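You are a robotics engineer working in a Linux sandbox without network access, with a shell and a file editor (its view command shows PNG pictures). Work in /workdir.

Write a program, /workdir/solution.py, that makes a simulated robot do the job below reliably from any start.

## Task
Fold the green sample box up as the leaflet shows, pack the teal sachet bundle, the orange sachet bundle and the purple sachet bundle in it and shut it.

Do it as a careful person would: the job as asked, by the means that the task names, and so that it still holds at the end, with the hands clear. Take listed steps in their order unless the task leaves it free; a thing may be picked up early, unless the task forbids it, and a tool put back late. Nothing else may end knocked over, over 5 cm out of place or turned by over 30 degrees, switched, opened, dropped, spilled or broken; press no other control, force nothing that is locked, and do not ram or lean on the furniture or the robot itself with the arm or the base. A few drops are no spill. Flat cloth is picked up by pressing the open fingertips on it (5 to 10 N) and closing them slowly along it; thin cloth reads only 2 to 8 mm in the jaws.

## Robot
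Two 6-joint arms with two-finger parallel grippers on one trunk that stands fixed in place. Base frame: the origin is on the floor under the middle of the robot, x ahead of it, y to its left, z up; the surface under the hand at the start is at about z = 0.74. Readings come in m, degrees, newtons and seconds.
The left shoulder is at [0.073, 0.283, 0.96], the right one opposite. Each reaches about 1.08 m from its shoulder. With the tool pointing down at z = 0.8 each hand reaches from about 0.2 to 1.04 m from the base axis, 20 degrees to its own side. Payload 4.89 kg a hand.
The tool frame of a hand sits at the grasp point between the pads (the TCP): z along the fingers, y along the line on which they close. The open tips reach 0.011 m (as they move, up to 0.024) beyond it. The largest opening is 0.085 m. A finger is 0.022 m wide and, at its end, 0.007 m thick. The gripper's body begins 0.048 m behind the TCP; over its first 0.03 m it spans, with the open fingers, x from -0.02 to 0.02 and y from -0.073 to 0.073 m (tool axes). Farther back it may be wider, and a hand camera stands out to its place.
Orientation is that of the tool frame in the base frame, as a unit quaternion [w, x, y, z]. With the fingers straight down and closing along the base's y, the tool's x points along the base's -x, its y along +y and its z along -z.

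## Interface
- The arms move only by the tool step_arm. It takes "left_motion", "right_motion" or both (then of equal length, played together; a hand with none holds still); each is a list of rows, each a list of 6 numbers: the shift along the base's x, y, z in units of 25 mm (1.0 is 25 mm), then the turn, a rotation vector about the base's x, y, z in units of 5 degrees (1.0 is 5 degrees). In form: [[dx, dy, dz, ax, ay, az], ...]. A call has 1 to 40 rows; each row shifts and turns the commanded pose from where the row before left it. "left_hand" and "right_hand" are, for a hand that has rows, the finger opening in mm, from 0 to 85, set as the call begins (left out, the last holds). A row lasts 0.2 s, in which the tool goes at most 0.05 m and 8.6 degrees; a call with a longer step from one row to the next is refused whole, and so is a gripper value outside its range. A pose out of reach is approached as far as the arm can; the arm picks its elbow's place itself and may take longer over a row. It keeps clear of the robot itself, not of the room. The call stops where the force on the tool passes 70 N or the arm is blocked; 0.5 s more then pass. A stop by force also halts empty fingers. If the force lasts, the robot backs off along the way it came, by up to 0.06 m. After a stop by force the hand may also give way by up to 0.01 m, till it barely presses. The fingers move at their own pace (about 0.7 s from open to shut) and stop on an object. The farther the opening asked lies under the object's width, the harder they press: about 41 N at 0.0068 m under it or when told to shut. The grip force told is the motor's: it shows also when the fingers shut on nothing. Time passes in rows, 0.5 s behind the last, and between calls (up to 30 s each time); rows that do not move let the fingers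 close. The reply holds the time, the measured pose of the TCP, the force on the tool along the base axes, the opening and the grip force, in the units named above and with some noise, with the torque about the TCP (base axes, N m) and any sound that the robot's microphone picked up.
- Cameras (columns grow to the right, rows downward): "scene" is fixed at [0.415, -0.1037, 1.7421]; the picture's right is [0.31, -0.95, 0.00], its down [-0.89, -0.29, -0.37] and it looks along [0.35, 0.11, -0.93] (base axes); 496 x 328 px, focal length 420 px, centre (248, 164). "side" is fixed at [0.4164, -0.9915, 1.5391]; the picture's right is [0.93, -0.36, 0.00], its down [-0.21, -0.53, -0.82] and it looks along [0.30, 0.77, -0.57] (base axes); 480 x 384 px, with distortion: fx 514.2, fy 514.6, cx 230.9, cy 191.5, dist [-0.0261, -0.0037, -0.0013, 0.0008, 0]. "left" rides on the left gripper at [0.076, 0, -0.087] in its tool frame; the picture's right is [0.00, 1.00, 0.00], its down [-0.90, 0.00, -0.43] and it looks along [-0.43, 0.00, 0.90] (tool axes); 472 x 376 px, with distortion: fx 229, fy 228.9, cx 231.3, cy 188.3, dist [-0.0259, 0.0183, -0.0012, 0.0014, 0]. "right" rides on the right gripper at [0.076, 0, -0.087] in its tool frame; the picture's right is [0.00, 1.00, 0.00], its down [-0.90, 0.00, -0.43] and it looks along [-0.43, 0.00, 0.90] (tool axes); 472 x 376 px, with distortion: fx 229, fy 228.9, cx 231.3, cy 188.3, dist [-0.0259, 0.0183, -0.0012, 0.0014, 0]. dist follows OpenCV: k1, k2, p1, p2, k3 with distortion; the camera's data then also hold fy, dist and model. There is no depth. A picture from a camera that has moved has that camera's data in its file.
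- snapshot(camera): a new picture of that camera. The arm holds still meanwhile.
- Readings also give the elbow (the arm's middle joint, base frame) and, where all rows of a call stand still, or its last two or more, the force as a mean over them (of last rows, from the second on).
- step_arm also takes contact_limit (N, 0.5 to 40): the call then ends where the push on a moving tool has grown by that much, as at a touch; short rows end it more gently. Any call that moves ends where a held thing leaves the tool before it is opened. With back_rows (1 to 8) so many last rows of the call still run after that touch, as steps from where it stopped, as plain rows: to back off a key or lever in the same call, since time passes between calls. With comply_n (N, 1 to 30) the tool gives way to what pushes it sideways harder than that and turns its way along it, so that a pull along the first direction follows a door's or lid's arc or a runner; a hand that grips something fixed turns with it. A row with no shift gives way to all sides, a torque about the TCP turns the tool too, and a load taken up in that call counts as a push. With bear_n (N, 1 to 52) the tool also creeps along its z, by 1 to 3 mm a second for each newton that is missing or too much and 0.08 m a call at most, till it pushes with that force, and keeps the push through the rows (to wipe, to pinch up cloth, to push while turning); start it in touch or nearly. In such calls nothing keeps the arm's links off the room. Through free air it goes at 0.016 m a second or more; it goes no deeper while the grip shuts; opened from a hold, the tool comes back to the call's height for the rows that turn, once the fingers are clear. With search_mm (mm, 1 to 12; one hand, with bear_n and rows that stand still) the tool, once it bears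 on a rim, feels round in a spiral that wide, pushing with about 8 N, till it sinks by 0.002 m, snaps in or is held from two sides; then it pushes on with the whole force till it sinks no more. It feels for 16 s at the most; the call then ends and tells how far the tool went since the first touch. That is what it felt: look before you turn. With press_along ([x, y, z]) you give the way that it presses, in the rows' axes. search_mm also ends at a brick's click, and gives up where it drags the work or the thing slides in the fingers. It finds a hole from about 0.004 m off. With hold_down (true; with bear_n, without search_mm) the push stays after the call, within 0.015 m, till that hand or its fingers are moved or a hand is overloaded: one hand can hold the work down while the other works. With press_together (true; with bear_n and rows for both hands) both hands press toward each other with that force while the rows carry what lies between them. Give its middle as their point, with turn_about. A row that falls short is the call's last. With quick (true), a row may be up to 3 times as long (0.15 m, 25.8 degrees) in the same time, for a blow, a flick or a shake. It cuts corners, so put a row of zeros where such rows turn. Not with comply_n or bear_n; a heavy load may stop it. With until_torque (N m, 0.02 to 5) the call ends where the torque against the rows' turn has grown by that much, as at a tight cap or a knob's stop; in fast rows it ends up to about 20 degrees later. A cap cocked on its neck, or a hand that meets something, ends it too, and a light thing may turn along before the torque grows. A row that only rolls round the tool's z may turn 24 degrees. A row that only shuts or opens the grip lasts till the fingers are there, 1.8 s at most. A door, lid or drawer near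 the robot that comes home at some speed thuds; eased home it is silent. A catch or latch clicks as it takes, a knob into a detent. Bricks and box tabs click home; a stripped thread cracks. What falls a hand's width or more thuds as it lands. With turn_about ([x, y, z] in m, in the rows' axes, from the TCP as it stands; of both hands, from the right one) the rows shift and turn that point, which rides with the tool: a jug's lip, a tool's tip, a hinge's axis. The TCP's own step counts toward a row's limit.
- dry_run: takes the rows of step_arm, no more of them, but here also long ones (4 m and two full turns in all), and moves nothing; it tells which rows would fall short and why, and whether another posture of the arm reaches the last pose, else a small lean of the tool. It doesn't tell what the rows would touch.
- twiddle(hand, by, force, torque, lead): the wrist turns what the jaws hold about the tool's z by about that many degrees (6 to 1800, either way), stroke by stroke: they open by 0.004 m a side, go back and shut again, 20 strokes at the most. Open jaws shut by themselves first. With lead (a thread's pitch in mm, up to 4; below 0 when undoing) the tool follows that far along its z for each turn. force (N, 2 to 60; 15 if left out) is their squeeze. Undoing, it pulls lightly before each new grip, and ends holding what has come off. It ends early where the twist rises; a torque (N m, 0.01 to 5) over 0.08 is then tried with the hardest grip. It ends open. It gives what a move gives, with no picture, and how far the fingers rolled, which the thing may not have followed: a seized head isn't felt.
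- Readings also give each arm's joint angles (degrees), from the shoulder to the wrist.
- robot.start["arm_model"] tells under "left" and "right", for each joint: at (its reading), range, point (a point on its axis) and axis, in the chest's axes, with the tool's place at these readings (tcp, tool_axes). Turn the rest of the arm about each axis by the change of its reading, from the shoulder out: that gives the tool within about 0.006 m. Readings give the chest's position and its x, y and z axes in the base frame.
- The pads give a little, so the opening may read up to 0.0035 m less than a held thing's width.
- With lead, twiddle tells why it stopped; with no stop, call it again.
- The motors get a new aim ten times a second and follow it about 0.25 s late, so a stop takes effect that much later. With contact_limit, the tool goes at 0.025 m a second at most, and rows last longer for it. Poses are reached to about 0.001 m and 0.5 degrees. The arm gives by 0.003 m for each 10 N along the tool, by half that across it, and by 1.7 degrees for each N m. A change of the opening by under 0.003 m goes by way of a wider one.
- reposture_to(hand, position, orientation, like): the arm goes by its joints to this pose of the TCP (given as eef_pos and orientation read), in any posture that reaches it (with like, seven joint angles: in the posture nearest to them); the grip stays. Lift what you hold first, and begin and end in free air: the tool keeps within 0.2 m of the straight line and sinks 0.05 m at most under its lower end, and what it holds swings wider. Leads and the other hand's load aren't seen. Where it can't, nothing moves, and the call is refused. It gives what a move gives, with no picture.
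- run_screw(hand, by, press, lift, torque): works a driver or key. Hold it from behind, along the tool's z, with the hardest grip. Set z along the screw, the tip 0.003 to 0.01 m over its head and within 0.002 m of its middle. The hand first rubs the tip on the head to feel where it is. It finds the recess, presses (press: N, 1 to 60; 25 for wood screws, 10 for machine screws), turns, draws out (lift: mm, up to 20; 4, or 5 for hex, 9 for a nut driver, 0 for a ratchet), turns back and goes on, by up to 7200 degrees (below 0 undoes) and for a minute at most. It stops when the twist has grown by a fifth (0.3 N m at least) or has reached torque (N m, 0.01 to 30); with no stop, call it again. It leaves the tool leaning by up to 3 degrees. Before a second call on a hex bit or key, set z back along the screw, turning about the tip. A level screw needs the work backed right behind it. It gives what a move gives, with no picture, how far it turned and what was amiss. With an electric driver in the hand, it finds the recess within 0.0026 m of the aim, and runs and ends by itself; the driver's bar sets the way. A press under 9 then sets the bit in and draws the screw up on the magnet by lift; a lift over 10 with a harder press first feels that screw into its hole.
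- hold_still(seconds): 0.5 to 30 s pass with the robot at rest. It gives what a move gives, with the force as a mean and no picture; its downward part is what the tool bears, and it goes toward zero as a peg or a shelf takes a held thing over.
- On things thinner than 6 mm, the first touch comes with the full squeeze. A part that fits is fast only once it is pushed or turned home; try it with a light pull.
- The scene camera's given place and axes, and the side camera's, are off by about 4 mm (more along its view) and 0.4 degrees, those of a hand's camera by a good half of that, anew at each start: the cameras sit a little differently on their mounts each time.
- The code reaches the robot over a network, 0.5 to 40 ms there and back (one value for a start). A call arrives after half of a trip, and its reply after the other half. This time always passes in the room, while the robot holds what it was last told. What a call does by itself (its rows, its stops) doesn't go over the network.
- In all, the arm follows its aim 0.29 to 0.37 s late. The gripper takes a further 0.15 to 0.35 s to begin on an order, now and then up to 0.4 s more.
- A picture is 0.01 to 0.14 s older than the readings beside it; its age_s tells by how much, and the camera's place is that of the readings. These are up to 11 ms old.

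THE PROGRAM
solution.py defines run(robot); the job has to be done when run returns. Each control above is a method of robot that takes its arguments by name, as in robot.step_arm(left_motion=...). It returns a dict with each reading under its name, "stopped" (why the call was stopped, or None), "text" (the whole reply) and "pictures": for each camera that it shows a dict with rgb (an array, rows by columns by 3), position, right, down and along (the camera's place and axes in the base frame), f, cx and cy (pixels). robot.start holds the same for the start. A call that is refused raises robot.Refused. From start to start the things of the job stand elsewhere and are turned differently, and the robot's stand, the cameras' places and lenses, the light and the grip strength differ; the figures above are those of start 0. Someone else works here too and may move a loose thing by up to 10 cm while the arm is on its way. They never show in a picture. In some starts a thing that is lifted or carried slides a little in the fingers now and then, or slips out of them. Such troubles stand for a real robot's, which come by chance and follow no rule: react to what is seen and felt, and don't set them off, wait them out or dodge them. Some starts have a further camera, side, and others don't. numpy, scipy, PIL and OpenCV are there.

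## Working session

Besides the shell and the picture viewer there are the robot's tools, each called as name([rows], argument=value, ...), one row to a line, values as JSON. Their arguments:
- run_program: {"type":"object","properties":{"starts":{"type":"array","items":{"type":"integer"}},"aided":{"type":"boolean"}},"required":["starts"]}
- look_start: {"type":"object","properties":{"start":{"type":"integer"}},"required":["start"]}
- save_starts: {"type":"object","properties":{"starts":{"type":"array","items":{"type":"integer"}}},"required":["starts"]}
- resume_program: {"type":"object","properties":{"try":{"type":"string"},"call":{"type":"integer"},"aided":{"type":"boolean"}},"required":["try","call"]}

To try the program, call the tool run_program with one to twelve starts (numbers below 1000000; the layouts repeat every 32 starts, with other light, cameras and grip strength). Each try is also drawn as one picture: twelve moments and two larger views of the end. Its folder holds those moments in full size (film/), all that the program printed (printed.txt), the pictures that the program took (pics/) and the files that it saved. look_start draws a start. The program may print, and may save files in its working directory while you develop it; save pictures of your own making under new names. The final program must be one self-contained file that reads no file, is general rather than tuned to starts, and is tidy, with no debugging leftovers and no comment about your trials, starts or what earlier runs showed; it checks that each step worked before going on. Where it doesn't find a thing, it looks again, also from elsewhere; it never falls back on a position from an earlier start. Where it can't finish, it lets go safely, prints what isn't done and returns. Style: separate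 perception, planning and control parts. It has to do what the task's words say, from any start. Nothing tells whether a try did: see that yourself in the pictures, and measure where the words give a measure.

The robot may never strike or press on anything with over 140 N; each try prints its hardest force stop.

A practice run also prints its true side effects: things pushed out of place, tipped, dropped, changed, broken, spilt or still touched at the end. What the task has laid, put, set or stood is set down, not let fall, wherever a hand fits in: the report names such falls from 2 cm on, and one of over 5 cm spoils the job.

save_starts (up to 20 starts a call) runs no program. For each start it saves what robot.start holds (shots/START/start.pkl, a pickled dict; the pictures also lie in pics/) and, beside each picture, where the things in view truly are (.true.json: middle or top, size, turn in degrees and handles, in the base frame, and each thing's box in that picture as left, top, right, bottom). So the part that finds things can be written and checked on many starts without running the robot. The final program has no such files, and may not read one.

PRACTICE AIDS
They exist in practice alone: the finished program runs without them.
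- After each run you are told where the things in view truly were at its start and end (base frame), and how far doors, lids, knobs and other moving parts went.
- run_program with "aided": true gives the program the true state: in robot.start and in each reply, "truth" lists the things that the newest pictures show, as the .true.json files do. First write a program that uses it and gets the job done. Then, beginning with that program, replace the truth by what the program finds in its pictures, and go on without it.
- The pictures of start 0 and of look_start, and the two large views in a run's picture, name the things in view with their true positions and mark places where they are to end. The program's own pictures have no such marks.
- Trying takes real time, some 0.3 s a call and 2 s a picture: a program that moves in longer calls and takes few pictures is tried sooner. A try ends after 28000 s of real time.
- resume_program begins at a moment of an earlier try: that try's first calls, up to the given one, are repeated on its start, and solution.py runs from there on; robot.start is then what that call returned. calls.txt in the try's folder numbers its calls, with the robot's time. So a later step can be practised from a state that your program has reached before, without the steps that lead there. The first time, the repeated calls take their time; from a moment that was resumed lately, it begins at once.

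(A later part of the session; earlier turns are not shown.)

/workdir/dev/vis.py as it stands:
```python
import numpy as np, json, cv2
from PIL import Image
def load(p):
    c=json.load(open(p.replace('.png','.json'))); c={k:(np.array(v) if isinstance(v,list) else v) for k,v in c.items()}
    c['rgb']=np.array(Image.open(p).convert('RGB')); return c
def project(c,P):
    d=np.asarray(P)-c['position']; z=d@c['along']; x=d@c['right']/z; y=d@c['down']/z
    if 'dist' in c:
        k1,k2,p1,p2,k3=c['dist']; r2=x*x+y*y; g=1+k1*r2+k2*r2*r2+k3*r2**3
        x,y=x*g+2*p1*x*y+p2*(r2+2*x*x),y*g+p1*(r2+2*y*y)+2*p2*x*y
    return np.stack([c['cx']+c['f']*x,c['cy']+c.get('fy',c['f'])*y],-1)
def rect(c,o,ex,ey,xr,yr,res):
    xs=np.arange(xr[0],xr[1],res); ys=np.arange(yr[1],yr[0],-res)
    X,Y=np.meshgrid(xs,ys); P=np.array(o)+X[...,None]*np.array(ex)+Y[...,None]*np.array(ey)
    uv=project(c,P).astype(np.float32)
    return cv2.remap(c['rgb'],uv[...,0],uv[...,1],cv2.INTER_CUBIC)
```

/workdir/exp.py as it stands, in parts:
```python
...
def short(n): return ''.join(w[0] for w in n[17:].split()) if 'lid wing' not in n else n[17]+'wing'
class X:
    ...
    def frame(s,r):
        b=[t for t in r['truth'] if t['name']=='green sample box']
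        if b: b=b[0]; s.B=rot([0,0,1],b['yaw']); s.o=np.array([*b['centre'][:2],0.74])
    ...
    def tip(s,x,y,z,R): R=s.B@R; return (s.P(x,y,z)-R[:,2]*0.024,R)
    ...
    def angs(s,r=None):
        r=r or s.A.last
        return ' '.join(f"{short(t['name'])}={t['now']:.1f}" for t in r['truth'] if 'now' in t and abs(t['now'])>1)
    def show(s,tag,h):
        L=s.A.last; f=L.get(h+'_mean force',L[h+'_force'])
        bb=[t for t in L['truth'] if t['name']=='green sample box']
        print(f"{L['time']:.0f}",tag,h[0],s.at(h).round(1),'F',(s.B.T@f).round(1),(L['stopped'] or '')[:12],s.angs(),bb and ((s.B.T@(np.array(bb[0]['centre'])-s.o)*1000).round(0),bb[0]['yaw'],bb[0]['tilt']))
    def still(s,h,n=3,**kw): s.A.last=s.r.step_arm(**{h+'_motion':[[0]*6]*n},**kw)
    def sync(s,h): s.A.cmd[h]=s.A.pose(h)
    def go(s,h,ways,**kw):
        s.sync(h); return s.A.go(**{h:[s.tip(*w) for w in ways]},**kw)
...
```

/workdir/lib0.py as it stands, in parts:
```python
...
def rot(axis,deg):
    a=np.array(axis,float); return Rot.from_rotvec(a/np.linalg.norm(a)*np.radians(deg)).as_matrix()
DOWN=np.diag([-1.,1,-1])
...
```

```bash
cd /workdir; cat >> exp.py <<'E'
    def hold2(s,h,x,y,R,f=20,op=85):
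        dz={85:13.1,60:5,40:1.6,20:0}[op]; t=np.array([x,y,0])+R[:,2]*dz
        s.go(h,[(t[0],t[1],t[2]+14,R)]); s.go(h,[(t[0],t[1],t[2]-3,R)],v=0.002,contact_limit=3)
        s.still(h,5,bear_n=f,hold_down=True,press_along=[0,0,-1]); s.show('hold',h)
    def rel(s,h,steps,**kw):
        s.A.last=s.r.step_arm(**{h+'_motion':[list(s.B@np.array(d)/25)+[0,0,0] for d in steps]},**kw)
E
cat > solution.py <<'E'
import sys; sys.path.insert(0,"/workdir")
from exp import *
def run(robot):
    x=X(robot); A=x.A
    RL=rot([0,1,0],-35)@DOWN
    RF=rot([0,0,1],90)@DOWN
    A.go(left=x.tip(-50,0,40,RL),right=x.tip(40,-126,40,RF),lh=85,rh=0)
    x.hold2('left',-40,0,RL,40)
    h='right'
    d=list(x.B@[0,1,0])
    for pre,step in ((1.0,3),(1.5,5),(2.5,8)):
        x.frame(A.last)
        x.go(h,[(40,-123,40,RF),(40,-123,8,RF)]); x.go(h,[(40,-123,-4,RF)],v=0.002,contact_limit=2); x.show('touch',h)
        x.rel(h,[(0,1,0)]*12,contact_limit=5); x.show('side',h)
        zs=np.arange(0,25,step); ys=55-np.sqrt(55**2-zs**2)
        x.rel(h,[(0,pre,0),(0,0,0)]+[(0,b,a) for a,b in zip(np.diff(zs),np.diff(ys))]); x.show('lift',h)
        if 'fw' in x.angs() and float(x.angs().split('fw=')[1].split()[0])>10: break
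    x.show('l','left')
    for yy in (-95,-80,-60,-45,-30):
        x.go(h,[(40,yy,30,RF)],v=0.005); x.still(h,6); x.show('push',h)
        x.go(h,[(40,-120,30,RF)],v=0.02); x.show('   back',h)
    for i in range(2):
        A.last=robot.hold_still(seconds=5); x.show('wait','left')
E
```

```text
(no output)
```

run_program(starts=[0], aided=true)

```text
start 0: the program ran to its end; ended at 69 s after 33 calls; force stops 0; side effects: sample is still touched; picture: runs/012_start0/film.png
truly, at the start (base frame, m): green sample box middle [0.701, -0.052, 0.741], turned -75.0 degrees; teal sachet bundle middle [0.761, 0.212, 0.751], turned -124.0 degrees; green sample box inside top [0.704, -0.051, 0.743], turned -75.0 degrees; orange sachet bundle middle [0.944, 0.346, 0.751], turned 16.0 degrees; purple sachet bundle middle [0.915, -0.265, 0.751], turned 174.0 degrees; green sample box right front ear middle [0.659, -0.195, 0.741], turned to -0.0 degrees (shut 90.0, open 0.0); green sample box right inner wall middle [0.752, -0.242, 0.741], turned to 0.0 degrees (shut 90.0, open 0.0); green sample box right wall top middle [0.744, -0.213, 0.741], turned to 0.0 degrees (shut 90.0, open 0.0); green sample box right outer wall middle [0.736, -0.183, 0.741], turned to -0.0 degrees (shut 90.0, open 0.0); green sample box right back ear middle [0.809, -0.154, 0.741], turned to 0.0 degrees (shut 90.0, open 0.0); green sample box front wall middle [0.625, -0.072, 0.741], turned to 0.0 degrees (shut 90.0, open 0.0); green sample box left inner wall middle [0.649, 0.138, 0.741], turned to 0.0 degrees (shut 90.0, open 0.0); green sample box left wall top middle [0.657, 0.11, 0.741], turned to -0.0 degrees (shut 90.0, open 0.0); green sample box left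 back ear middle [0.742, 0.092, 0.741], turned to 0.0 degrees (shut 90.0, open 0.0); green sample box left outer wall middle [0.665, 0.08, 0.741], turned to -0.0 degrees (shut 90.0, open 0.0); green sample box left lid wing middle [0.822, 0.102, 0.741], turned to 0.0 degrees (shut 90.0, open 0.0)
truly, at the end (base frame, m): green sample box middle [0.702, -0.052, 0.741], turned -75.0 degrees; teal sachet bundle middle [0.761, 0.212, 0.751], turned -124.0 degrees; green sample box inside top [0.706, -0.051, 0.743], turned -75.0 degrees; orange sachet bundle middle [0.944, 0.346, 0.751], turned 16.0 degrees; purple sachet bundle middle [0.915, -0.265, 0.751], turned 174.0 degrees; green sample box front wall middle [0.626, -0.072, 0.742], turned to 1.0 degrees (shut 90.0, open 0.0); green sample box back wall middle [0.778, -0.031, 0.741], turned to 0.0 degrees (shut 90.0, open 0.0); green sample box left outer wall middle [0.667, 0.08, 0.742], turned to 0.1 degrees (shut 90.0, open 0.0); green sample box right front ear middle [0.66, -0.195, 0.742], turned to 0.0 degrees (shut 90.0, open 0.0); green sample box left back ear middle [0.744, 0.091, 0.742], turned to 0.1 degrees (shut 90.0, open 0.0); green sample box left front ear middle [0.594, 0.051, 0.742], turned to 0.0 degrees (shut 90.0, open 0.0); green sample box left wall top middle [0.659, 0.109, 0.742], turned to -0.0 degrees (shut 90.0, open 0.0); green sample box left inner wall middle [0.651, 0.138, 0.742], turned to -0.0 degrees (shut 90.0, open 0.0); green sample box right outer wall middle [0.737, -0.183, 0.741], turned to 0.0 degrees (shut 90.0, open 0.0); green sample box lid middle [0.853, -0.011, 0.742], turned to -0.0 degrees (shut 90.0, open 0.0); green sample box left lid wing middle [0.823, 0.102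, 0.741], turned to 0.0 degrees (shut 90.0, open 0.0)
truly, parts that move: green sample box right front ear turns from 90 (shut) to 0 (open) degrees: -0 at the start, -0 to -0 on the way, 0 at the end; green sample box right inner wall turns from 90 (shut) to 0 (open) degrees: 0 at the start, 0 to 0 on the way, 0 at the end; green sample box right wall top turns from 90 (shut) to 0 (open) degrees: 0 at the start, 0 to 0 on the way, -0 at the end; green sample box right outer wall turns from 90 (shut) to 0 (open) degrees: -0 at the start, -0 to -0 on the way, 0 at the end; green sample box right back ear turns from 90 (shut) to 0 (open) degrees: 0 at the start, 0 to 0 on the way, 0 at the end; green sample box front wall turns from 90 (shut) to 0 (open) degrees: 0 at the start, 0 to 1 on the way, 1 at the end; green sample box left inner wall turns from 90 (shut) to 0 (open) degrees: 0 at the start, 0 to 0 on the way, -0 at the end; green sample box left wall top turns from 90 (shut) to 0 (open) degrees: -0 at the start, -0 to -0 on the way, -0 at the end
7 hold l [-30.4   1.4  -2.2] F [-3.  -5.6 27.6]   (array([0., 0., 1.]), -75.0, 0)
10 touch r [  39.9 -123.1   -0.2] F [ 1.  -0.6  1.8] stopped in r  (array([0., 0., 1.]), -75.0, 0)
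12 side r [  40.4 -120.8   -0.1] F [-0.1  0.9  1.7] stopped in r  (array([0., 0., 1.]), -75.0, 0)
15 lift r [  39.9 -113.9   23.8] F [ 0.2  0.4 -0.5]   (array([0., 0., 1.]), -75.0, 0)
18 touch r [  40.3 -122.8   -0.2] F [0.7 0.1 0. ] stopped in r  (array([0., 0., 1.]), -75.0, 0)
20 side r [  40.2 -117.2   -0.1] F [ 0.1 -0.5  0.5] stopped in r  (array([0., 0., 1.]), -75.0, 0)
22 lift r [  38.9 -111.3   20.9] F [0.1 0.5 0.6]   (array([0., 0., 1.]), -75.0, 0)
25 touch r [  39.3 -123.4   -0.2] F [0.4 0.6 0.8] stopped in r  (array([0., 0., 1.]), -75.0, 0)
26 side r [  38.7 -121.3   -0.1] F [1.1 0.4 1.8] stopped in r  (array([0., 0., 1.]), -75.0, 0)
28 lift r [  38.7 -114.8   22.7] F [ 0.7  0.4 -0.1]   (array([0., 0., 1.]), -75.0, 0)
28 l l [-30.3   2.   -2.1] F [-2.4 -6.7 40.1]   (array([0., 0., 1.]), -75.0, 0)
31 push r [ 39.7 -94.1  29.9] F [ 0.1  0.  -0. ]   (array([0., 0., 1.]), -75.0, 0)
32    back r [  39.3 -121.4   30.7] F [ 1.  -0.1 -1.3]   (array([0., 0., 1.]), -75.0, 0)
36 push r [ 40.2 -79.2  29.4] F [-0.2 -0.1  0.1]   (array([0., 0., 1.]), -75.0, 0)
38    back r [  41.7 -120.8   30.2] F [0.1 0.2 0.7]   (array([0., 1., 1.]), -75.0, 0)
42 push r [ 39.4 -58.4  30.1] F [ 0.1 -0.1 -0.1]   (array([0., 1., 1.]), -75.0, 0)
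44    back r [  40.4 -119.8   29.6] F [-0.1 -0.2  0.2]   (array([0., 1., 1.]), -75.0, 0)
49 push r [ 40.  -47.2  28.3] F [-0.1  0.   0.1]   (array([0., 1., 1.]), -75.0, 0)
51    back r [  38.7 -119.2   30.1] F [-0.3  0.3 -0.4]   (array([0., 1., 1.]), -75.0, 0)
57 push r [ 41.6 -31.2  32.8] F [0.  0.2 0.3]   (array([0., 1., 1.]), -75.0, 0)
58    back r [  39.2 -117.9   27.9] F [ 0.  -0.7  0.4]   (array([0., 1., 1.]), -75.0, 0)
64 wait l [-29.7   2.9  -2.2] F [-1.5 -3.8 40.1]   (array([0., 1., 1.]), -75.0, 0)
70 wait l [-29.7   2.9  -2.2] F [-1.3 -3.6 40.2]   (array([0., 1., 1.]), -75.0, 0)
```

```bash
cd /workdir; cat >> exp.py <<'E'
    def a(s,name):
        for t in s.A.last['truth']:
            if 'now' in t and short(t['name'])==name: return t['now']
    def log(s,*a):
        with open('log.txt','a') as f: print(*a,file=f)
E
cat > solution.py <<'E'
import sys; sys.path.insert(0,"/workdir")
from exp import *
def run(robot):
    x=X(robot); A=x.A
    RL=rot([0,1,0],-40)@DOWN
    RF=rot([0,0,1],90)@DOWN
    A.go(left=x.tip(-50,0,40,RL),right=x.tip(70,-126,40,RF),lh=85,rh=0)
    x.hold2('left',-30,0,RL,45)
    h='right'
    for part,lean,N,step in (('n',0,6,1),('n',0,6,4),('n',0,12,4),('n',-8,8,4),('n',5,8,4),('p',5,6,1),('p',5,6,4),('p',5,12,4),('p',15,8,4),('p',25,8,4),('p',15,4,1)):
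        x.frame(A.last); d=list(x.B@[0,1,0])
        R=rot([1,0,0],lean)@(RF if part=='n' else DOWN)
        # contact corner relative to the closed tip
        c=np.array([0,11,0.]) if part=='n' else np.array([0,-42.5,13.1])
        c=rot([1,0,0],lean)@c
        def at(y,z): return (70,y-c[1],z-c[2],R)
        x.go(h,[at(-112,25)],rh=0 if part=='n' else 85); x.go(h,[at(-111,8)]); x.go(h,[at(-111,-4)],v=0.002,contact_limit=2)
        z0=(x.at(h)+c)[2]
        x.rel(h,[(0,0,0.4)]); z1=(x.at(h)+c)[2]
        x.still(h,10,bear_n=N,press_along=d); q=x.at(h)+c; out=f'{part} lean{lean} N{N} step{step} z0 {z0:.1f} {z1:.1f} | y{q[1]:.1f} z{q[2]:.1f} F{(x.B.T@A.last["right_force"]).round(1)} a{x.a("fw")}'
        for k in range(3):
            x.rel(h,[(0,0,step)]*(4//step),bear_n=N,press_along=d); q=x.at(h)+c
            out+=f' | y{q[1]:.1f} z{q[2]:.1f} F{(x.B.T@A.last["right_force"]).round(0)} a{x.a("fw")}'
            if x.a('fw')<q[2]-4: break
        x.go(h,[at(-116,25)]); print(out,'rest',x.a('fw'))
        if x.a('fw')>0.3:
            x.go(h,[at(-98,25)]); x.go(h,[at(-98,0)],v=0.004,contact_limit=8); x.go(h,[at(-98,25)])
E
```

```text
(no output)
```

run_program(starts=[0], aided=true)

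```text
start 0: the program ran to its end; ended at 118 s after 95 calls; force stops 0; side effects: sample is still touched; picture: runs/013_start0/film.png
truly, at the start (base frame, m): green sample box middle [0.701, -0.052, 0.741], turned -75.0 degrees; teal sachet bundle middle [0.761, 0.212, 0.751], turned -124.0 degrees; green sample box inside top [0.704, -0.051, 0.743], turned -75.0 degrees; orange sachet bundle middle [0.944, 0.346, 0.751], turned 16.0 degrees; purple sachet bundle middle [0.915, -0.265, 0.751], turned 174.0 degrees; green sample box right front ear middle [0.659, -0.195, 0.741], turned to -0.0 degrees (shut 90.0, open 0.0); green sample box right inner wall middle [0.752, -0.242, 0.741], turned to 0.0 degrees (shut 90.0, open 0.0); green sample box right wall top middle [0.744, -0.213, 0.741], turned to 0.0 degrees (shut 90.0, open 0.0); green sample box right outer wall middle [0.736, -0.183, 0.741], turned to -0.0 degrees (shut 90.0, open 0.0); green sample box right back ear middle [0.809, -0.154, 0.741], turned to 0.0 degrees (shut 90.0, open 0.0); green sample box front wall middle [0.625, -0.072, 0.741], turned to 0.0 degrees (shut 90.0, open 0.0); green sample box left inner wall middle [0.649, 0.138, 0.741], turned to 0.0 degrees (shut 90.0, open 0.0); green sample box left wall top middle [0.657, 0.11, 0.741], turned to -0.0 degrees (shut 90.0, open 0.0); green sample box left back ear middle [0.742, 0.092, 0.741], turned to 0.0 degrees (shut 90.0, open 0.0); green sample box left outer wall middle [0.665, 0.08, 0.741], turned to -0.0 degrees (shut 90.0, open 0.0); green sample box left lid wing middle [0.822, 0.102, 0.741], turned to 0.0 degrees (shut 90.0, open 0.0)
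truly, at the end (base frame, m): green sample box middle [0.704, -0.051, 0.741], turned -74.0 degrees; teal sachet bundle middle [0.761, 0.212, 0.751], turned -124.0 degrees; green sample box inside top [0.708, -0.05, 0.743], turned -74.0 degrees; orange sachet bundle middle [0.944, 0.346, 0.751], turned 16.0 degrees; purple sachet bundle middle [0.915, -0.265, 0.751], turned 174.0 degrees; green sample box right front ear middle [0.663, -0.195, 0.742], turned to 0.0 degrees (shut 90.0, open 0.0); green sample box front wall middle [0.628, -0.073, 0.741], turned to 0.0 degrees (shut 90.0, open 0.0); green sample box back wall middle [0.78, -0.03, 0.741], turned to 0.0 degrees (shut 90.0, open 0.0); green sample box left outer wall middle [0.667, 0.08, 0.742], turned to 0.2 degrees (shut 90.0, open 0.0); green sample box right outer wall middle [0.74, -0.182, 0.742], turned to 0.0 degrees (shut 90.0, open 0.0); green sample box left back ear middle [0.744, 0.092, 0.742], turned to 0.1 degrees (shut 90.0, open 0.0); green sample box left front ear middle [0.595, 0.05, 0.742], turned to 0.1 degrees (shut 90.0, open 0.0); green sample box right wall top middle [0.749, -0.212, 0.742], turned to -0.0 degrees (shut 90.0, open 0.0); green sample box left wall top middle [0.659, 0.109, 0.742], turned to -0.0 degrees (shut 90.0, open 0.0); green sample box right inner wall middle [0.757, -0.241, 0.742], turned to -0.0 degrees (shut 90.0, open 0.0); green sample box lid middle [0.854, -0.009, 0.742], turned to -0.0 degrees (shut 90.0, open 0.0)
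truly, parts that move: green sample box right front ear turns from 90 (shut) to 0 (open) degrees: -0 at the start, -0 to -0 on the way, 0 at the end; green sample box right inner wall turns from 90 (shut) to 0 (open) degrees: 0 at the start, 0 to 0 on the way, -0 at the end; green sample box right wall top turns from 90 (shut) to 0 (open) degrees: 0 at the start, 0 to 0 on the way, -0 at the end; green sample box right outer wall turns from 90 (shut) to 0 (open) degrees: -0 at the start, -0 to -0 on the way, 0 at the end; green sample box right back ear turns from 90 (shut) to 0 (open) degrees: 0 at the start, 0 to 0 on the way, 0 at the end; green sample box front wall turns from 90 (shut) to 0 (open) degrees: 0 at the start, 0 to 10.5 on the way, 0 at the end; green sample box left inner wall turns from 90 (shut) to 0 (open) degrees: 0 at the start, 0 to 0 on the way, -0 at the end; green sample box left wall top turns from 90 (shut) to 0 (open) degrees: -0 at the start, -0 to -0 on the way, -0 at the end
7 hold l [-19.8   2.2  -0.7] F [-2.4 -4.  30.4]   (array([0., 0., 1.]), -75.0, 0)
n lean0 N6 step1 z0 0.0 0.5 | y-106.2 z1.0 F[ 0.8 -5.8  1.4] a0.0 | y-105.9 z3.8 F[ 1. -6. -0.] a3.1 | y-105.4 z6.9 F[ 1. -5. -1.] a5.4 | y-102.6 z12.8 F[1. 0. 0.] a0.2 rest 0.2
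n lean0 N6 step4 z0 -0.1 0.3 | y-105.5 z0.4 F[-0.9 -5.2  1.6] a0.0 | y-105.4 z3.4 F[-2. -4. -1.] a3.2 | y-105.1 z6.6 F[ 1. -5. -2.] a6.4 | y-102.8 z12.1 F[-0.  0. -0.] a0.2 rest 0.2
n lean0 N12 step4 z0 -0.2 -0.2 | y-105.8 z0.0 F[  1.9 -12.6   3.9] a0.1 | y-105.5 z2.1 F[ 2. -9. -2.] a2.5 | y-104.9 z6.0 F[  2. -10.  -1.] a6.3 | y-104.2 z9.3 F[-0. -9. -2.] a9.7 rest 0.0
n lean-8 N8 step4 z0 -0.1 0.3 | y-106.4 z-0.1 F[-0.8 -8.6  3.1] a0.0 | y-106.1 z2.6 F[ 0. -7. -0.] a2.7 | y-105.7 z6.3 F[ 1. -5. -2.] a6.5 | y-103.2 z12.3 F[ 0. -1.  1.] a0.1 rest 0.1
n lean5 N8 step4 z0 2.0 2.1 | y-105.8 z1.9 F[ 2.  -9.6  0.3] a0.0 | y-105.5 z4.8 F[ 1. -7. -0.] a3.0 | y-105.1 z8.6 F[ 1. -7. -1.] a7.2 | y-102.5 z14.5 F[ 0.  0. -0.] a0.0 rest 0.0
p lean5 N6 step1 z0 0.1 0.6 | y-105.4 z0.6 F[ 2.5 -3.3  0.4] a0.2 | y-105.0 z3.3 F[ 2. -6. -0.] a3.2 | y-104.6 z6.5 F[ 1. -6. -2.] a6.5 | y-102.2 z12.2 F[ 0. -0. -0.] a0.2 rest 0.2
p lean5 N6 step4 z0 0.2 0.3 | y-101.9 z2.6 F[ 0.6 -3.9  5.4] a0.0 | y-100.3 z4.1 F[-0.  0.  0.] a0.0 rest 0.0
p lean5 N12 step4 z0 0.4 0.4 | y-104.6 z-0.4 F[  2.2 -12.8   1.8] a0.0 | y-104.1 z3.0 F[  3. -12.  -2.] a3.3 | y-103.8 z6.4 F[ 2. -9. -0.] a6.7 | y-103.2 z9.7 F[ 1. -9. -2.] a10.5 rest 0.0
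p lean15 N8 step4 z0 1.3 1.6 | y-99.3 z3.6 F[-0.7 -2.1  4.8] a0.0 | y-97.7 z5.6 F[0. 1. 0.] a0.0 rest 0.0
p lean25 N8 step4 z0 2.4 2.5 | y-100.4 z4.1 F[-0.2 -2.9  4.7] a0.0 | y-98.5 z6.1 F[ 0. -0. -0.] a0.0 rest 0.0
p lean15 N4 step1 z0 1.1 1.6 | y-104.2 z3.1 F[ 0.6 -1.3  2.9] a0.0 | y-101.3 z5.6 F[ 1. -1.  0.] a0.0 rest 0.0
```

```bash
cd /workdir; cat > solution.py <<'E'
import sys; sys.path.insert(0,"/workdir")
from exp import *
def run(robot):
    x=X(robot); A=x.A
    RL=rot([0,1,0],-40)@DOWN
    R=rot([0,0,1],90)@DOWN
    A.go(left=x.tip(-50,10,40,RL),right=x.tip(60,-126,40,R),lh=85,rh=0)
    x.hold2('left',-30,10,RL,45)
    h='right'; c=np.array([0,11,0.])
    def at(y,z,R=R): return (60,y-11,z,R)
    def rep(tag):
        q=x.at(h)+c; F=x.B.T@A.last.get('right_mean force',A.last['right_force']); a=x.a('fw')
        M=(-F[2]*(-(q[1]+51.5))+(-F[1])*(q[2]-1.5))/1000
        print(f'{A.last["time"]:.0f} {tag} y{q[1]:.1f} z{q[2]:.1f} F{F.round(1)} a{a} M{M:.3f}')
    x.go(h,[at(-111,8)]); x.go(h,[at(-111,-4)],v=0.002,contact_limit=2); x.rel(h,[(0,0,0.2)])
    N=18
    x.still(h,10,bear_n=N,press_along=list(x.B@[0,1,0])); rep('bear')
    for t in range(0,40,5):
        a=np.radians([t,t+2.5,t+5]); d=np.c_[0*a,-55*np.cos(a),55*np.sin(a)]
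        x.rel(h,list(np.diff(d,axis=0))+[(0,0,0)]*3,bear_n=N,press_along=list(x.B@[0,np.cos(a[1]),-np.sin(a[1])])); rep('arc')
        if x.a('fw')<t-3: break
    q=x.at(h)+c
    x.go(h,[at(-115,q[2])]); rep('free'); x.frame(A.last)
    A.last=robot.hold_still(seconds=5); rep('wait')
    if x.a('fw')<4: return
    x.go(h,[at(-115,1)]); x.go(h,[at(-98,1),at(-95,10),at(-90,25)],v=0.004); rep('in')
    for yy in (-75,-62,-53,-45,-37,-30):
        x.go(h,[at(yy,25)],v=0.005); x.still(h,5); rep('push')
        x.go(h,[at(-90,25)],v=0.02); rep('   back')
    for i in range(4):
        A.last=robot.hold_still(seconds=[2,5,15,30][i]); rep('wait')
E
```

```text
(no output)
```

run_program(starts=[0], aided=true)

```text
start 0: the program ran to its end; ended at 28 s after 15 calls; force stops 0; side effects: sample is still touched; sample back is still touched; picture: runs/014_start0/film.png
truly, at the start (base frame, m): green sample box middle [0.701, -0.052, 0.741], turned -75.0 degrees; teal sachet bundle middle [0.761, 0.212, 0.751], turned -124.0 degrees; green sample box inside top [0.704, -0.051, 0.743], turned -75.0 degrees; orange sachet bundle middle [0.944, 0.346, 0.751], turned 16.0 degrees; purple sachet bundle middle [0.915, -0.265, 0.751], turned 174.0 degrees; green sample box right front ear middle [0.659, -0.195, 0.741], turned to -0.0 degrees (shut 90.0, open 0.0); green sample box right inner wall middle [0.752, -0.242, 0.741], turned to 0.0 degrees (shut 90.0, open 0.0); green sample box right wall top middle [0.744, -0.213, 0.741], turned to 0.0 degrees (shut 90.0, open 0.0); green sample box right outer wall middle [0.736, -0.183, 0.741], turned to -0.0 degrees (shut 90.0, open 0.0); green sample box right back ear middle [0.809, -0.154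, 0.741], turned to 0.0 degrees (shut 90.0, open 0.0); green sample box front wall middle [0.625, -0.072, 0.741], turned to 0.0 degrees (shut 90.0, open 0.0); green sample box left inner wall middle [0.649, 0.138, 0.741], turned to 0.0 degrees (shut 90.0, open 0.0); green sample box left wall top middle [0.657, 0.11, 0.741], turned to -0.0 degrees (shut 90.0, open 0.0); green sample box left back ear middle [0.742, 0.092, 0.741], turned to 0.0 degrees (shut 90.0, open 0.0); green sample box left outer wall middle [0.665, 0.08, 0.741], turned to -0.0 degrees (shut 90.0, open 0.0); green sample box left lid wing middle [0.822, 0.102, 0.741], turned to 0.0 degrees (shut 90.0, open 0.0)
truly, at the end (base frame, m): green sample box middle [0.709, -0.049, 0.741], turned -72.0 degrees; teal sachet bundle middle [0.761, 0.212, 0.751], turned -124.0 degrees; green sample box inside top [0.713, -0.048, 0.743], turned -72.0 degrees; orange sachet bundle middle [0.944, 0.346, 0.751], turned 16.0 degrees; purple sachet bundle middle [0.915, -0.265, 0.751], turned 174.0 degrees; green sample box back wall middle [0.785, -0.025, 0.741], turned to 0.0 degrees (shut 90.0, open 0.0); green sample box front wall middle [0.634, -0.073, 0.741], turned to 0.0 degrees (shut 90.0, open 0.0); green sample box right front ear middle [0.674, -0.194, 0.742], turned to 0.0 degrees (shut 90.0, open 0.0); green sample box left outer wall middle [0.668, 0.081, 0.742], turned to 0.9 degrees (shut 90.0, open 0.0); green sample box left back ear middle [0.744, 0.096, 0.741], turned to 0.1 degrees (shut 90.0, open 0.0); green sample box left front ear middle [0.597, 0.049, 0.742], turned to 0.0 degrees (shut 90.0, open 0.0); green sample box left wall top middle [0.659, 0.11, 0.742], turned to -0.1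 degrees (shut 90.0, open 0.0); green sample box lid middle [0.858, -0.001, 0.742], turned to 0.0 degrees (shut 90.0, open 0.0); green sample box left inner wall middle [0.649, 0.139, 0.743], turned to -0.0 degrees (shut 90.0, open 0.0); green sample box right outer wall middle [0.751, -0.178, 0.742], turned to 1.0 degrees (shut 90.0, open 0.0); green sample box left lid wing middle [0.823, 0.11, 0.742], turned to 0.0 degrees (shut 90.0, open 0.0)
truly, parts that move: green sample box right front ear turns from 90 (shut) to 0 (open) degrees: -0 at the start, -0 to -0 on the way, 0 at the end; green sample box right inner wall turns from 90 (shut) to 0 (open) degrees: 0 at the start, 0 to 0 on the way, 0 at the end; green sample box right wall top turns from 90 (shut) to 0 (open) degrees: 0 at the start, -0.1 to 0 on the way, -0.1 at the end; green sample box right outer wall turns from 90 (shut) to 0 (open) degrees: -0 at the start, -0 to 1 on the way, 1 at the end; green sample box right back ear turns from 90 (shut) to 0 (open) degrees: 0 at the start, 0 to 0 on the way, 0 at the end; green sample box front wall turns from 90 (shut) to 0 (open) degrees: 0 at the start, 0 to 13.6 on the way, 0 at the end; green sample box left inner wall turns from 90 (shut) to 0 (open) degrees: 0 at the start, 0 to 0 on the way, -0 at the end; green sample box left wall top turns from 90 (shut) to 0 (open) degrees: -0 at the start, -0.1 to -0 on the way, -0.1 at the end
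7 hold l [-20.3  11.2  -0.6] F [-2.6 -5.9 30.5]   (array([0., 0., 1.]), -75.0, 0)
14 bear y-102.0 z0.2 F[  2.6 -13.2   5. ] a0.0 M-0.271
15 arc y-100.1 z2.0 F[  5.4 -15.7  -0. ] a1.5 M0.009
17 arc y-98.2 z6.3 F[  5.3 -15.9  -0.4] a5.7 M0.094
18 arc y-95.2 z10.4 F[  5.  -16.3  -0.1] a8.8 M0.151
20 arc y-93.1 z15.1 F[  5.4 -16.7  -0.6] a13.6 M0.255
22 arc y-72.4 z16.3 F[-0.1  0.2  0. ] a0.0 M-0.004
23 free y-114.4 z16.5 F[-1.2  0.1  0.3] a0.0 M-0.021
28 wait y-125.8 z16.5 F[ 0.   0.1 -0.1] a0.0 M0.004
```

```bash
cd /workdir; python3 - <<'E'
import sys,glob; sys.path.insert(0,'dev')
from vis import *
outs=[]
res=0.003
for i in range(32):
    c=load(f'shots/{i}/pics/000_scene.png')
    o=rect(c,[0,0,0.74],[0,-1,0],[1,0,0],(-0.72,0.72),(0.45,1.25),res).copy()
    for x in (0.55,0.6,0.65,1.0,1.05,1.1):
        v=int((1.25-x)/res); o[v,::4]=(255,0,0) if x in(0.6,1.05) else (0,0,255)
    o[::4,240]=(255,0,0)
    cv2.putText(o,str(i),(4,16),0,0.6,(255,255,0),2)
    outs.append(o)
Image.fromarray(np.vstack([np.hstack(outs[k:k+4]) for k in range(0,32,4)])).save('dev/a.png')
E
```

```text
(no output)
```

View /workdir/dev/a.png

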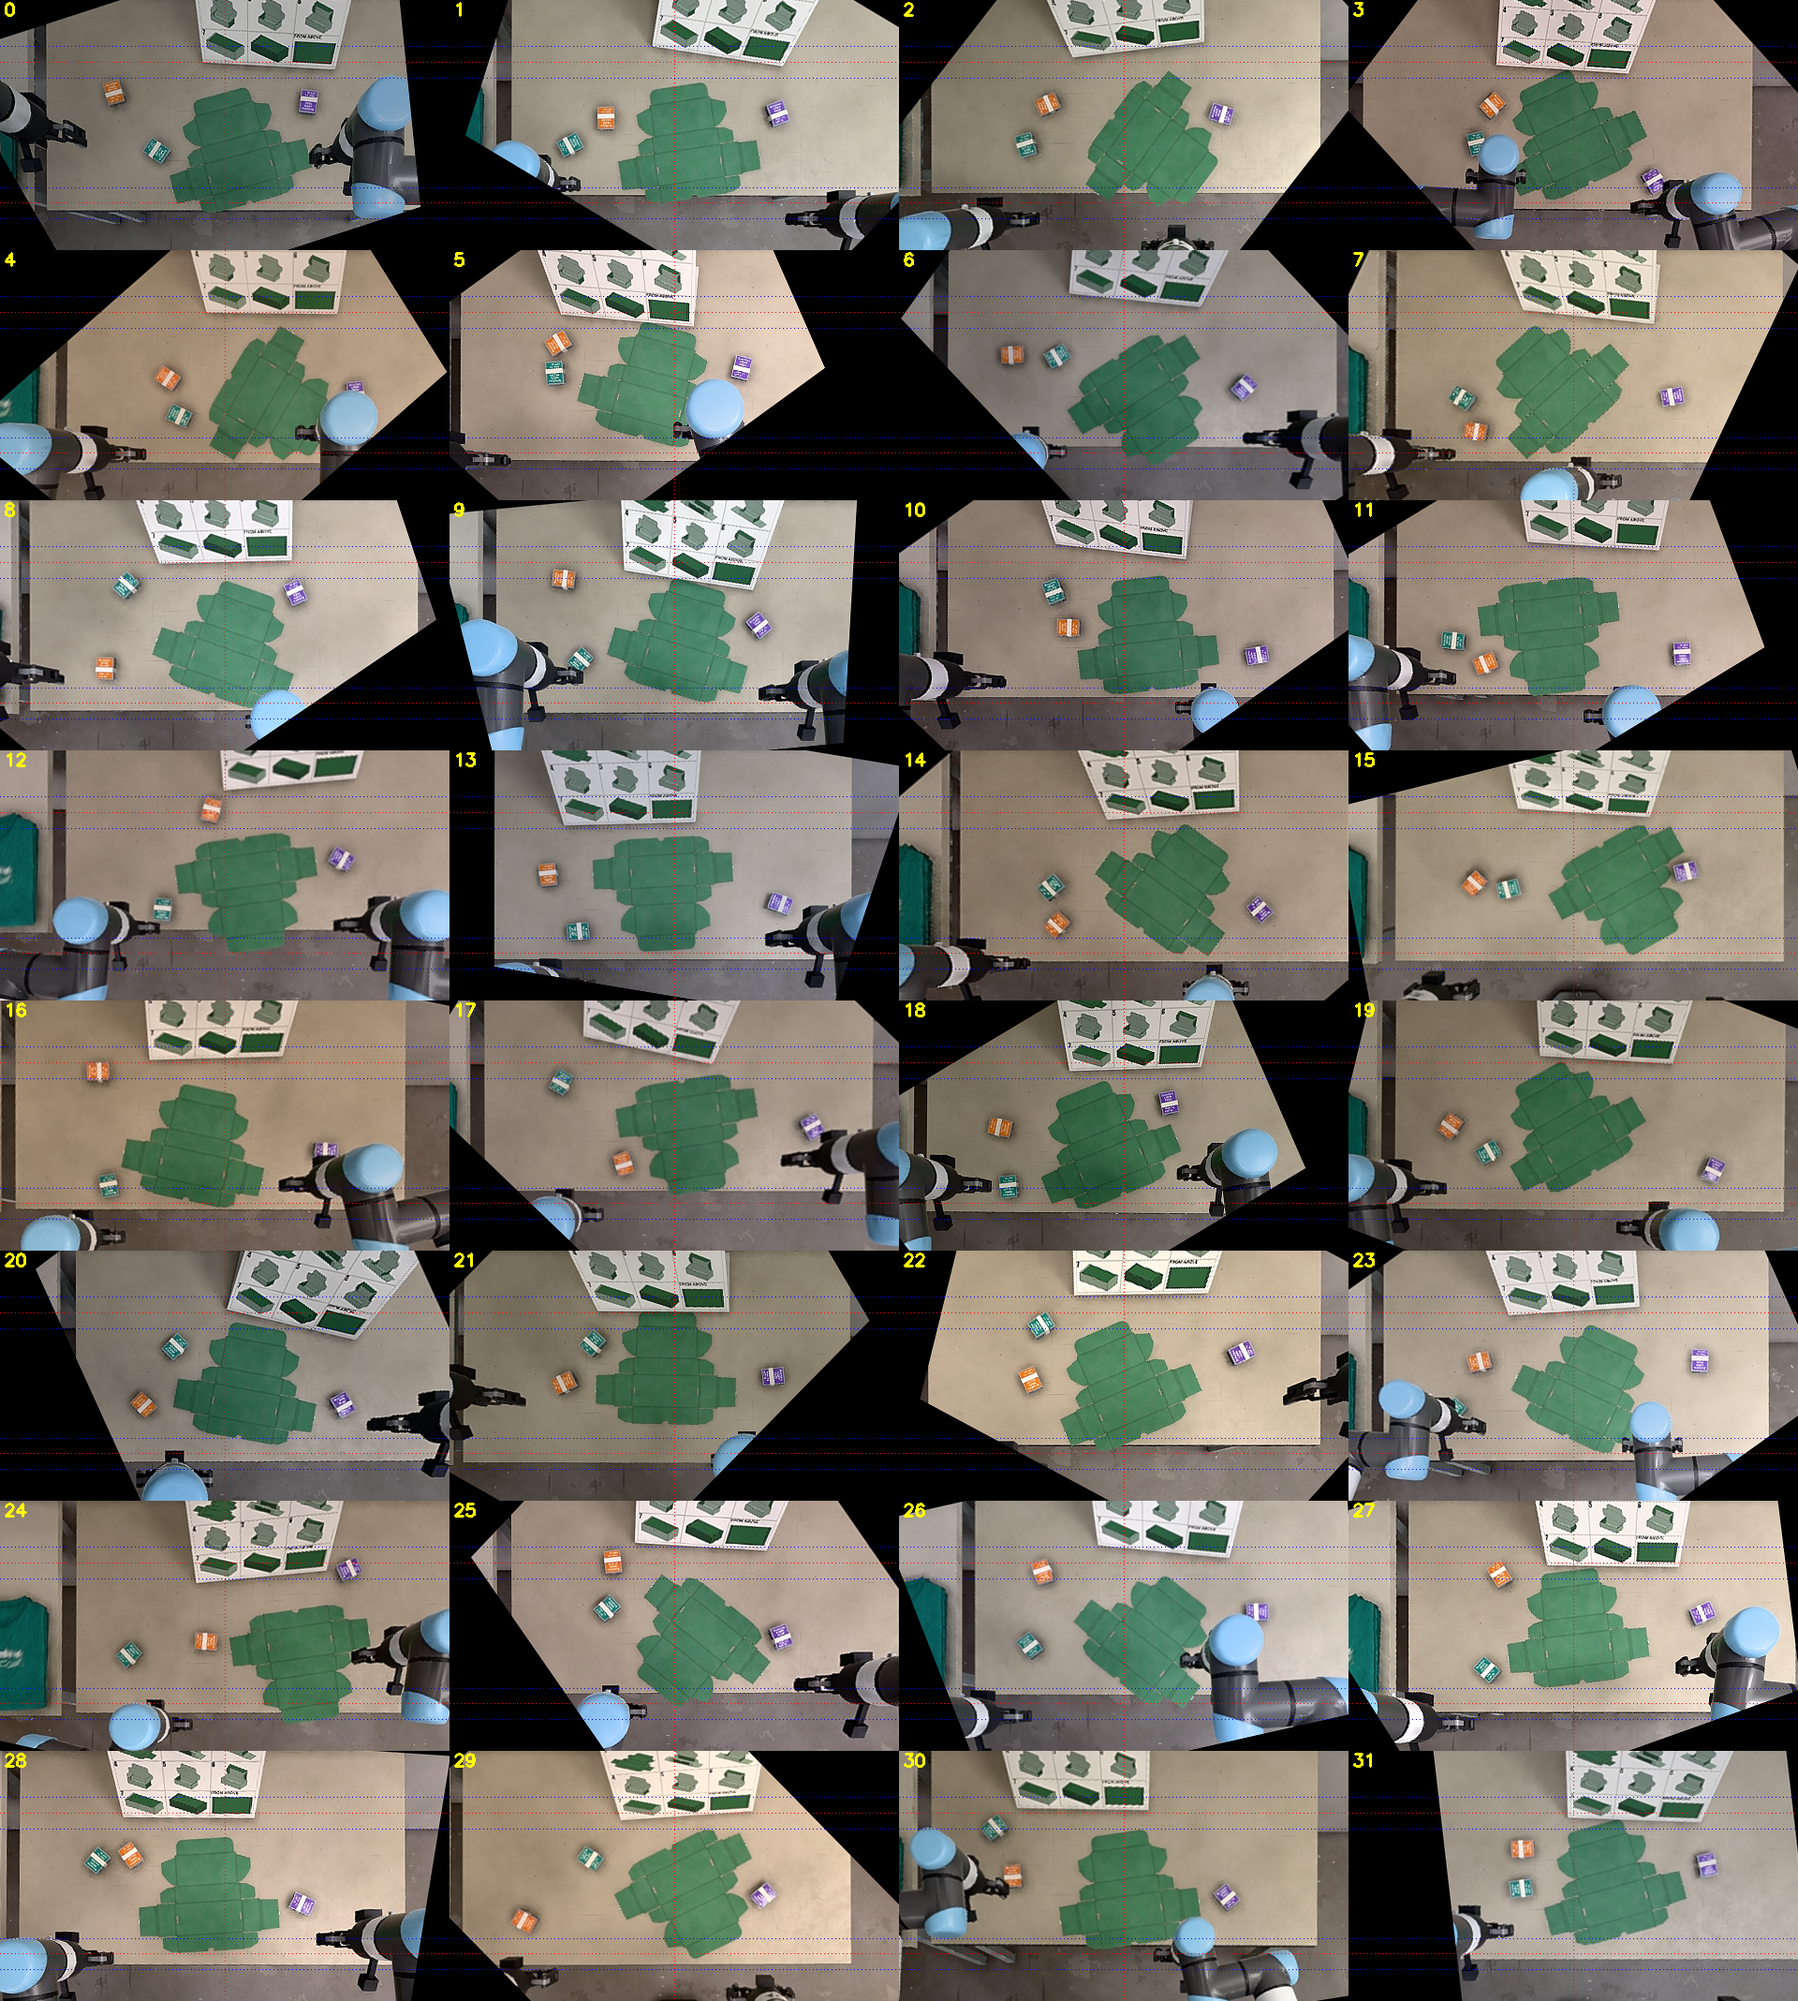

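```bash
cd /workdir; cat >> exp.py <<'E'
    def slide(s,h,g,target,yaw,f=15):
        """press open fingertips at box point g and carry the blank to target centre / yaw"""
        R=DOWN if abs(((np.degrees(np.arctan2(s.B[1,0],s.B[0,0]))+180)%360)-180)<45 else rot([0,0,1],90)@DOWN
        s.go(h,[(g[0],g[1],30,R)],**{h[0]+'h':85}); s.go(h,[(g[0],g[1],-2,R)]); s.go(h,[(g[0],g[1],-15,R)],v=0.002,contact_limit=3)
        s.sync(h); p,Rr=s.A.cmd[h]; p=p-[0,0,0.0003*f]; s.A.go(**{h:(p,Rr)})
        B1=rot([0,0,1],yaw); D=B1@s.B.T; t=np.array([*target,0.74])
        s.A.go(**{h:(t+D@(p-s.o),D@Rr)},v=0.015,w=5); s.show('slid',h)
        p,Rr=s.A.cmd[h]; s.A.go(**{h:(p+[0,0,0.05],Rr)}); s.frame(s.A.last)
E
cat > solution.py <<'E'
import sys; sys.path.insert(0,"/workdir")
from exp import *
def run(robot):
    x=X(robot); A=x.A
    h='right'
    x.slide(h,(0,30),(0.65,0.0),-90)
    RL=rot([0,1,0],-40)@DOWN
    R=rot([1,0,0],30)@rot([0,0,1],90)@DOWN
    x.sync(h); A.go(right=x.tip(60,-135,60,R),rh=0)
    A.go(left=x.tip(-50,20,40,RL),lh=85)
    x.hold2('left',-30,20,RL,45)
    c=rot([1,0,0],30)@np.array([0,11,0.])
    def at(y,z,R=R): return (60,y-c[1],z-c[2],R)
    def rep(tag,name='fw'):
        q=x.at(h)+c; F=x.B.T@A.last.get('right_mean force',A.last['right_force']); a=x.a(name)
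        M=(-F[2]*(-(q[1]+51.5))+(-F[1])*(q[2]-1.5))/1000
        print(f'{A.last["time"]:.0f} {tag} y{q[1]:.1f} z{q[2]:.1f} F{F.round(1)} a{a} M{M:.3f}')
    x.go(h,[at(-120,-12),at(-98,-12)])
    for t in (15,20,25,30,40,55,70,90):
        ts=np.radians(np.linspace(0,t,6)); pts=[at(-51.5-48*np.cos(a)-1.5*np.sin(a),1.5+48*np.sin(a)-1.5*np.cos(a)) for a in ts]
        x.go(h,pts,v=0.01); x.still(h,5); rep('push')
        x.go(h,pts[::-1]+[at(-99,-6)],v=0.02); rep('      back')
    A.last=robot.hold_still(seconds=10); rep('wait'); x.frame(A.last); x.show('l','left')
    x.sync('left'); p,Rr=A.cmd['left']; A.go(left=[(p+[0,0,0.05],Rr),(p+[0,0.25,0.15],Rr)])
    x.go(h,[at(-135,-6),at(-135,100)])
    def grip(t,r=22,dz=0):
        a=np.radians(t); return (40,-51.5-r*np.cos(a),1.5+r*np.sin(a)+dz,rot([1,0,0],90-t)@DOWN@rot([0,0,1],-90*0))
    G=lambda t,r=22,dz=0: (lambda w:(w[0],w[1],w[2],w[3]))(grip(t,r,dz))
    for t in (100,110,120,130,140):
        x.frame(A.last); a0=x.a('fw')
        x.go(h,[G(a0,75)],rh=35); x.go(h,[G(a0)],v=0.02); x.go(h,[G(a0)]); x.still(h,6,right_hand=0)
        x.go(h,[G(a,22,-2) for a in np.linspace(a0,t,8)],w=5); x.still(h,4); x.show('bent',h); print('   M',x.B.T@A.last['right_moment'],A.last['right_opening'])
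        x.go(h,[G(a,22,-1) for a in np.linspace(t,t-25,4)],w=5); x.show('   ret',h)
        x.still(h,5,right_hand=35); x.go(h,[G(t-25,75)]); x.show('   free',h)
    A.last=robot.hold_still(seconds=20); x.show('wait',h)
E
```

```text
(no output)
```

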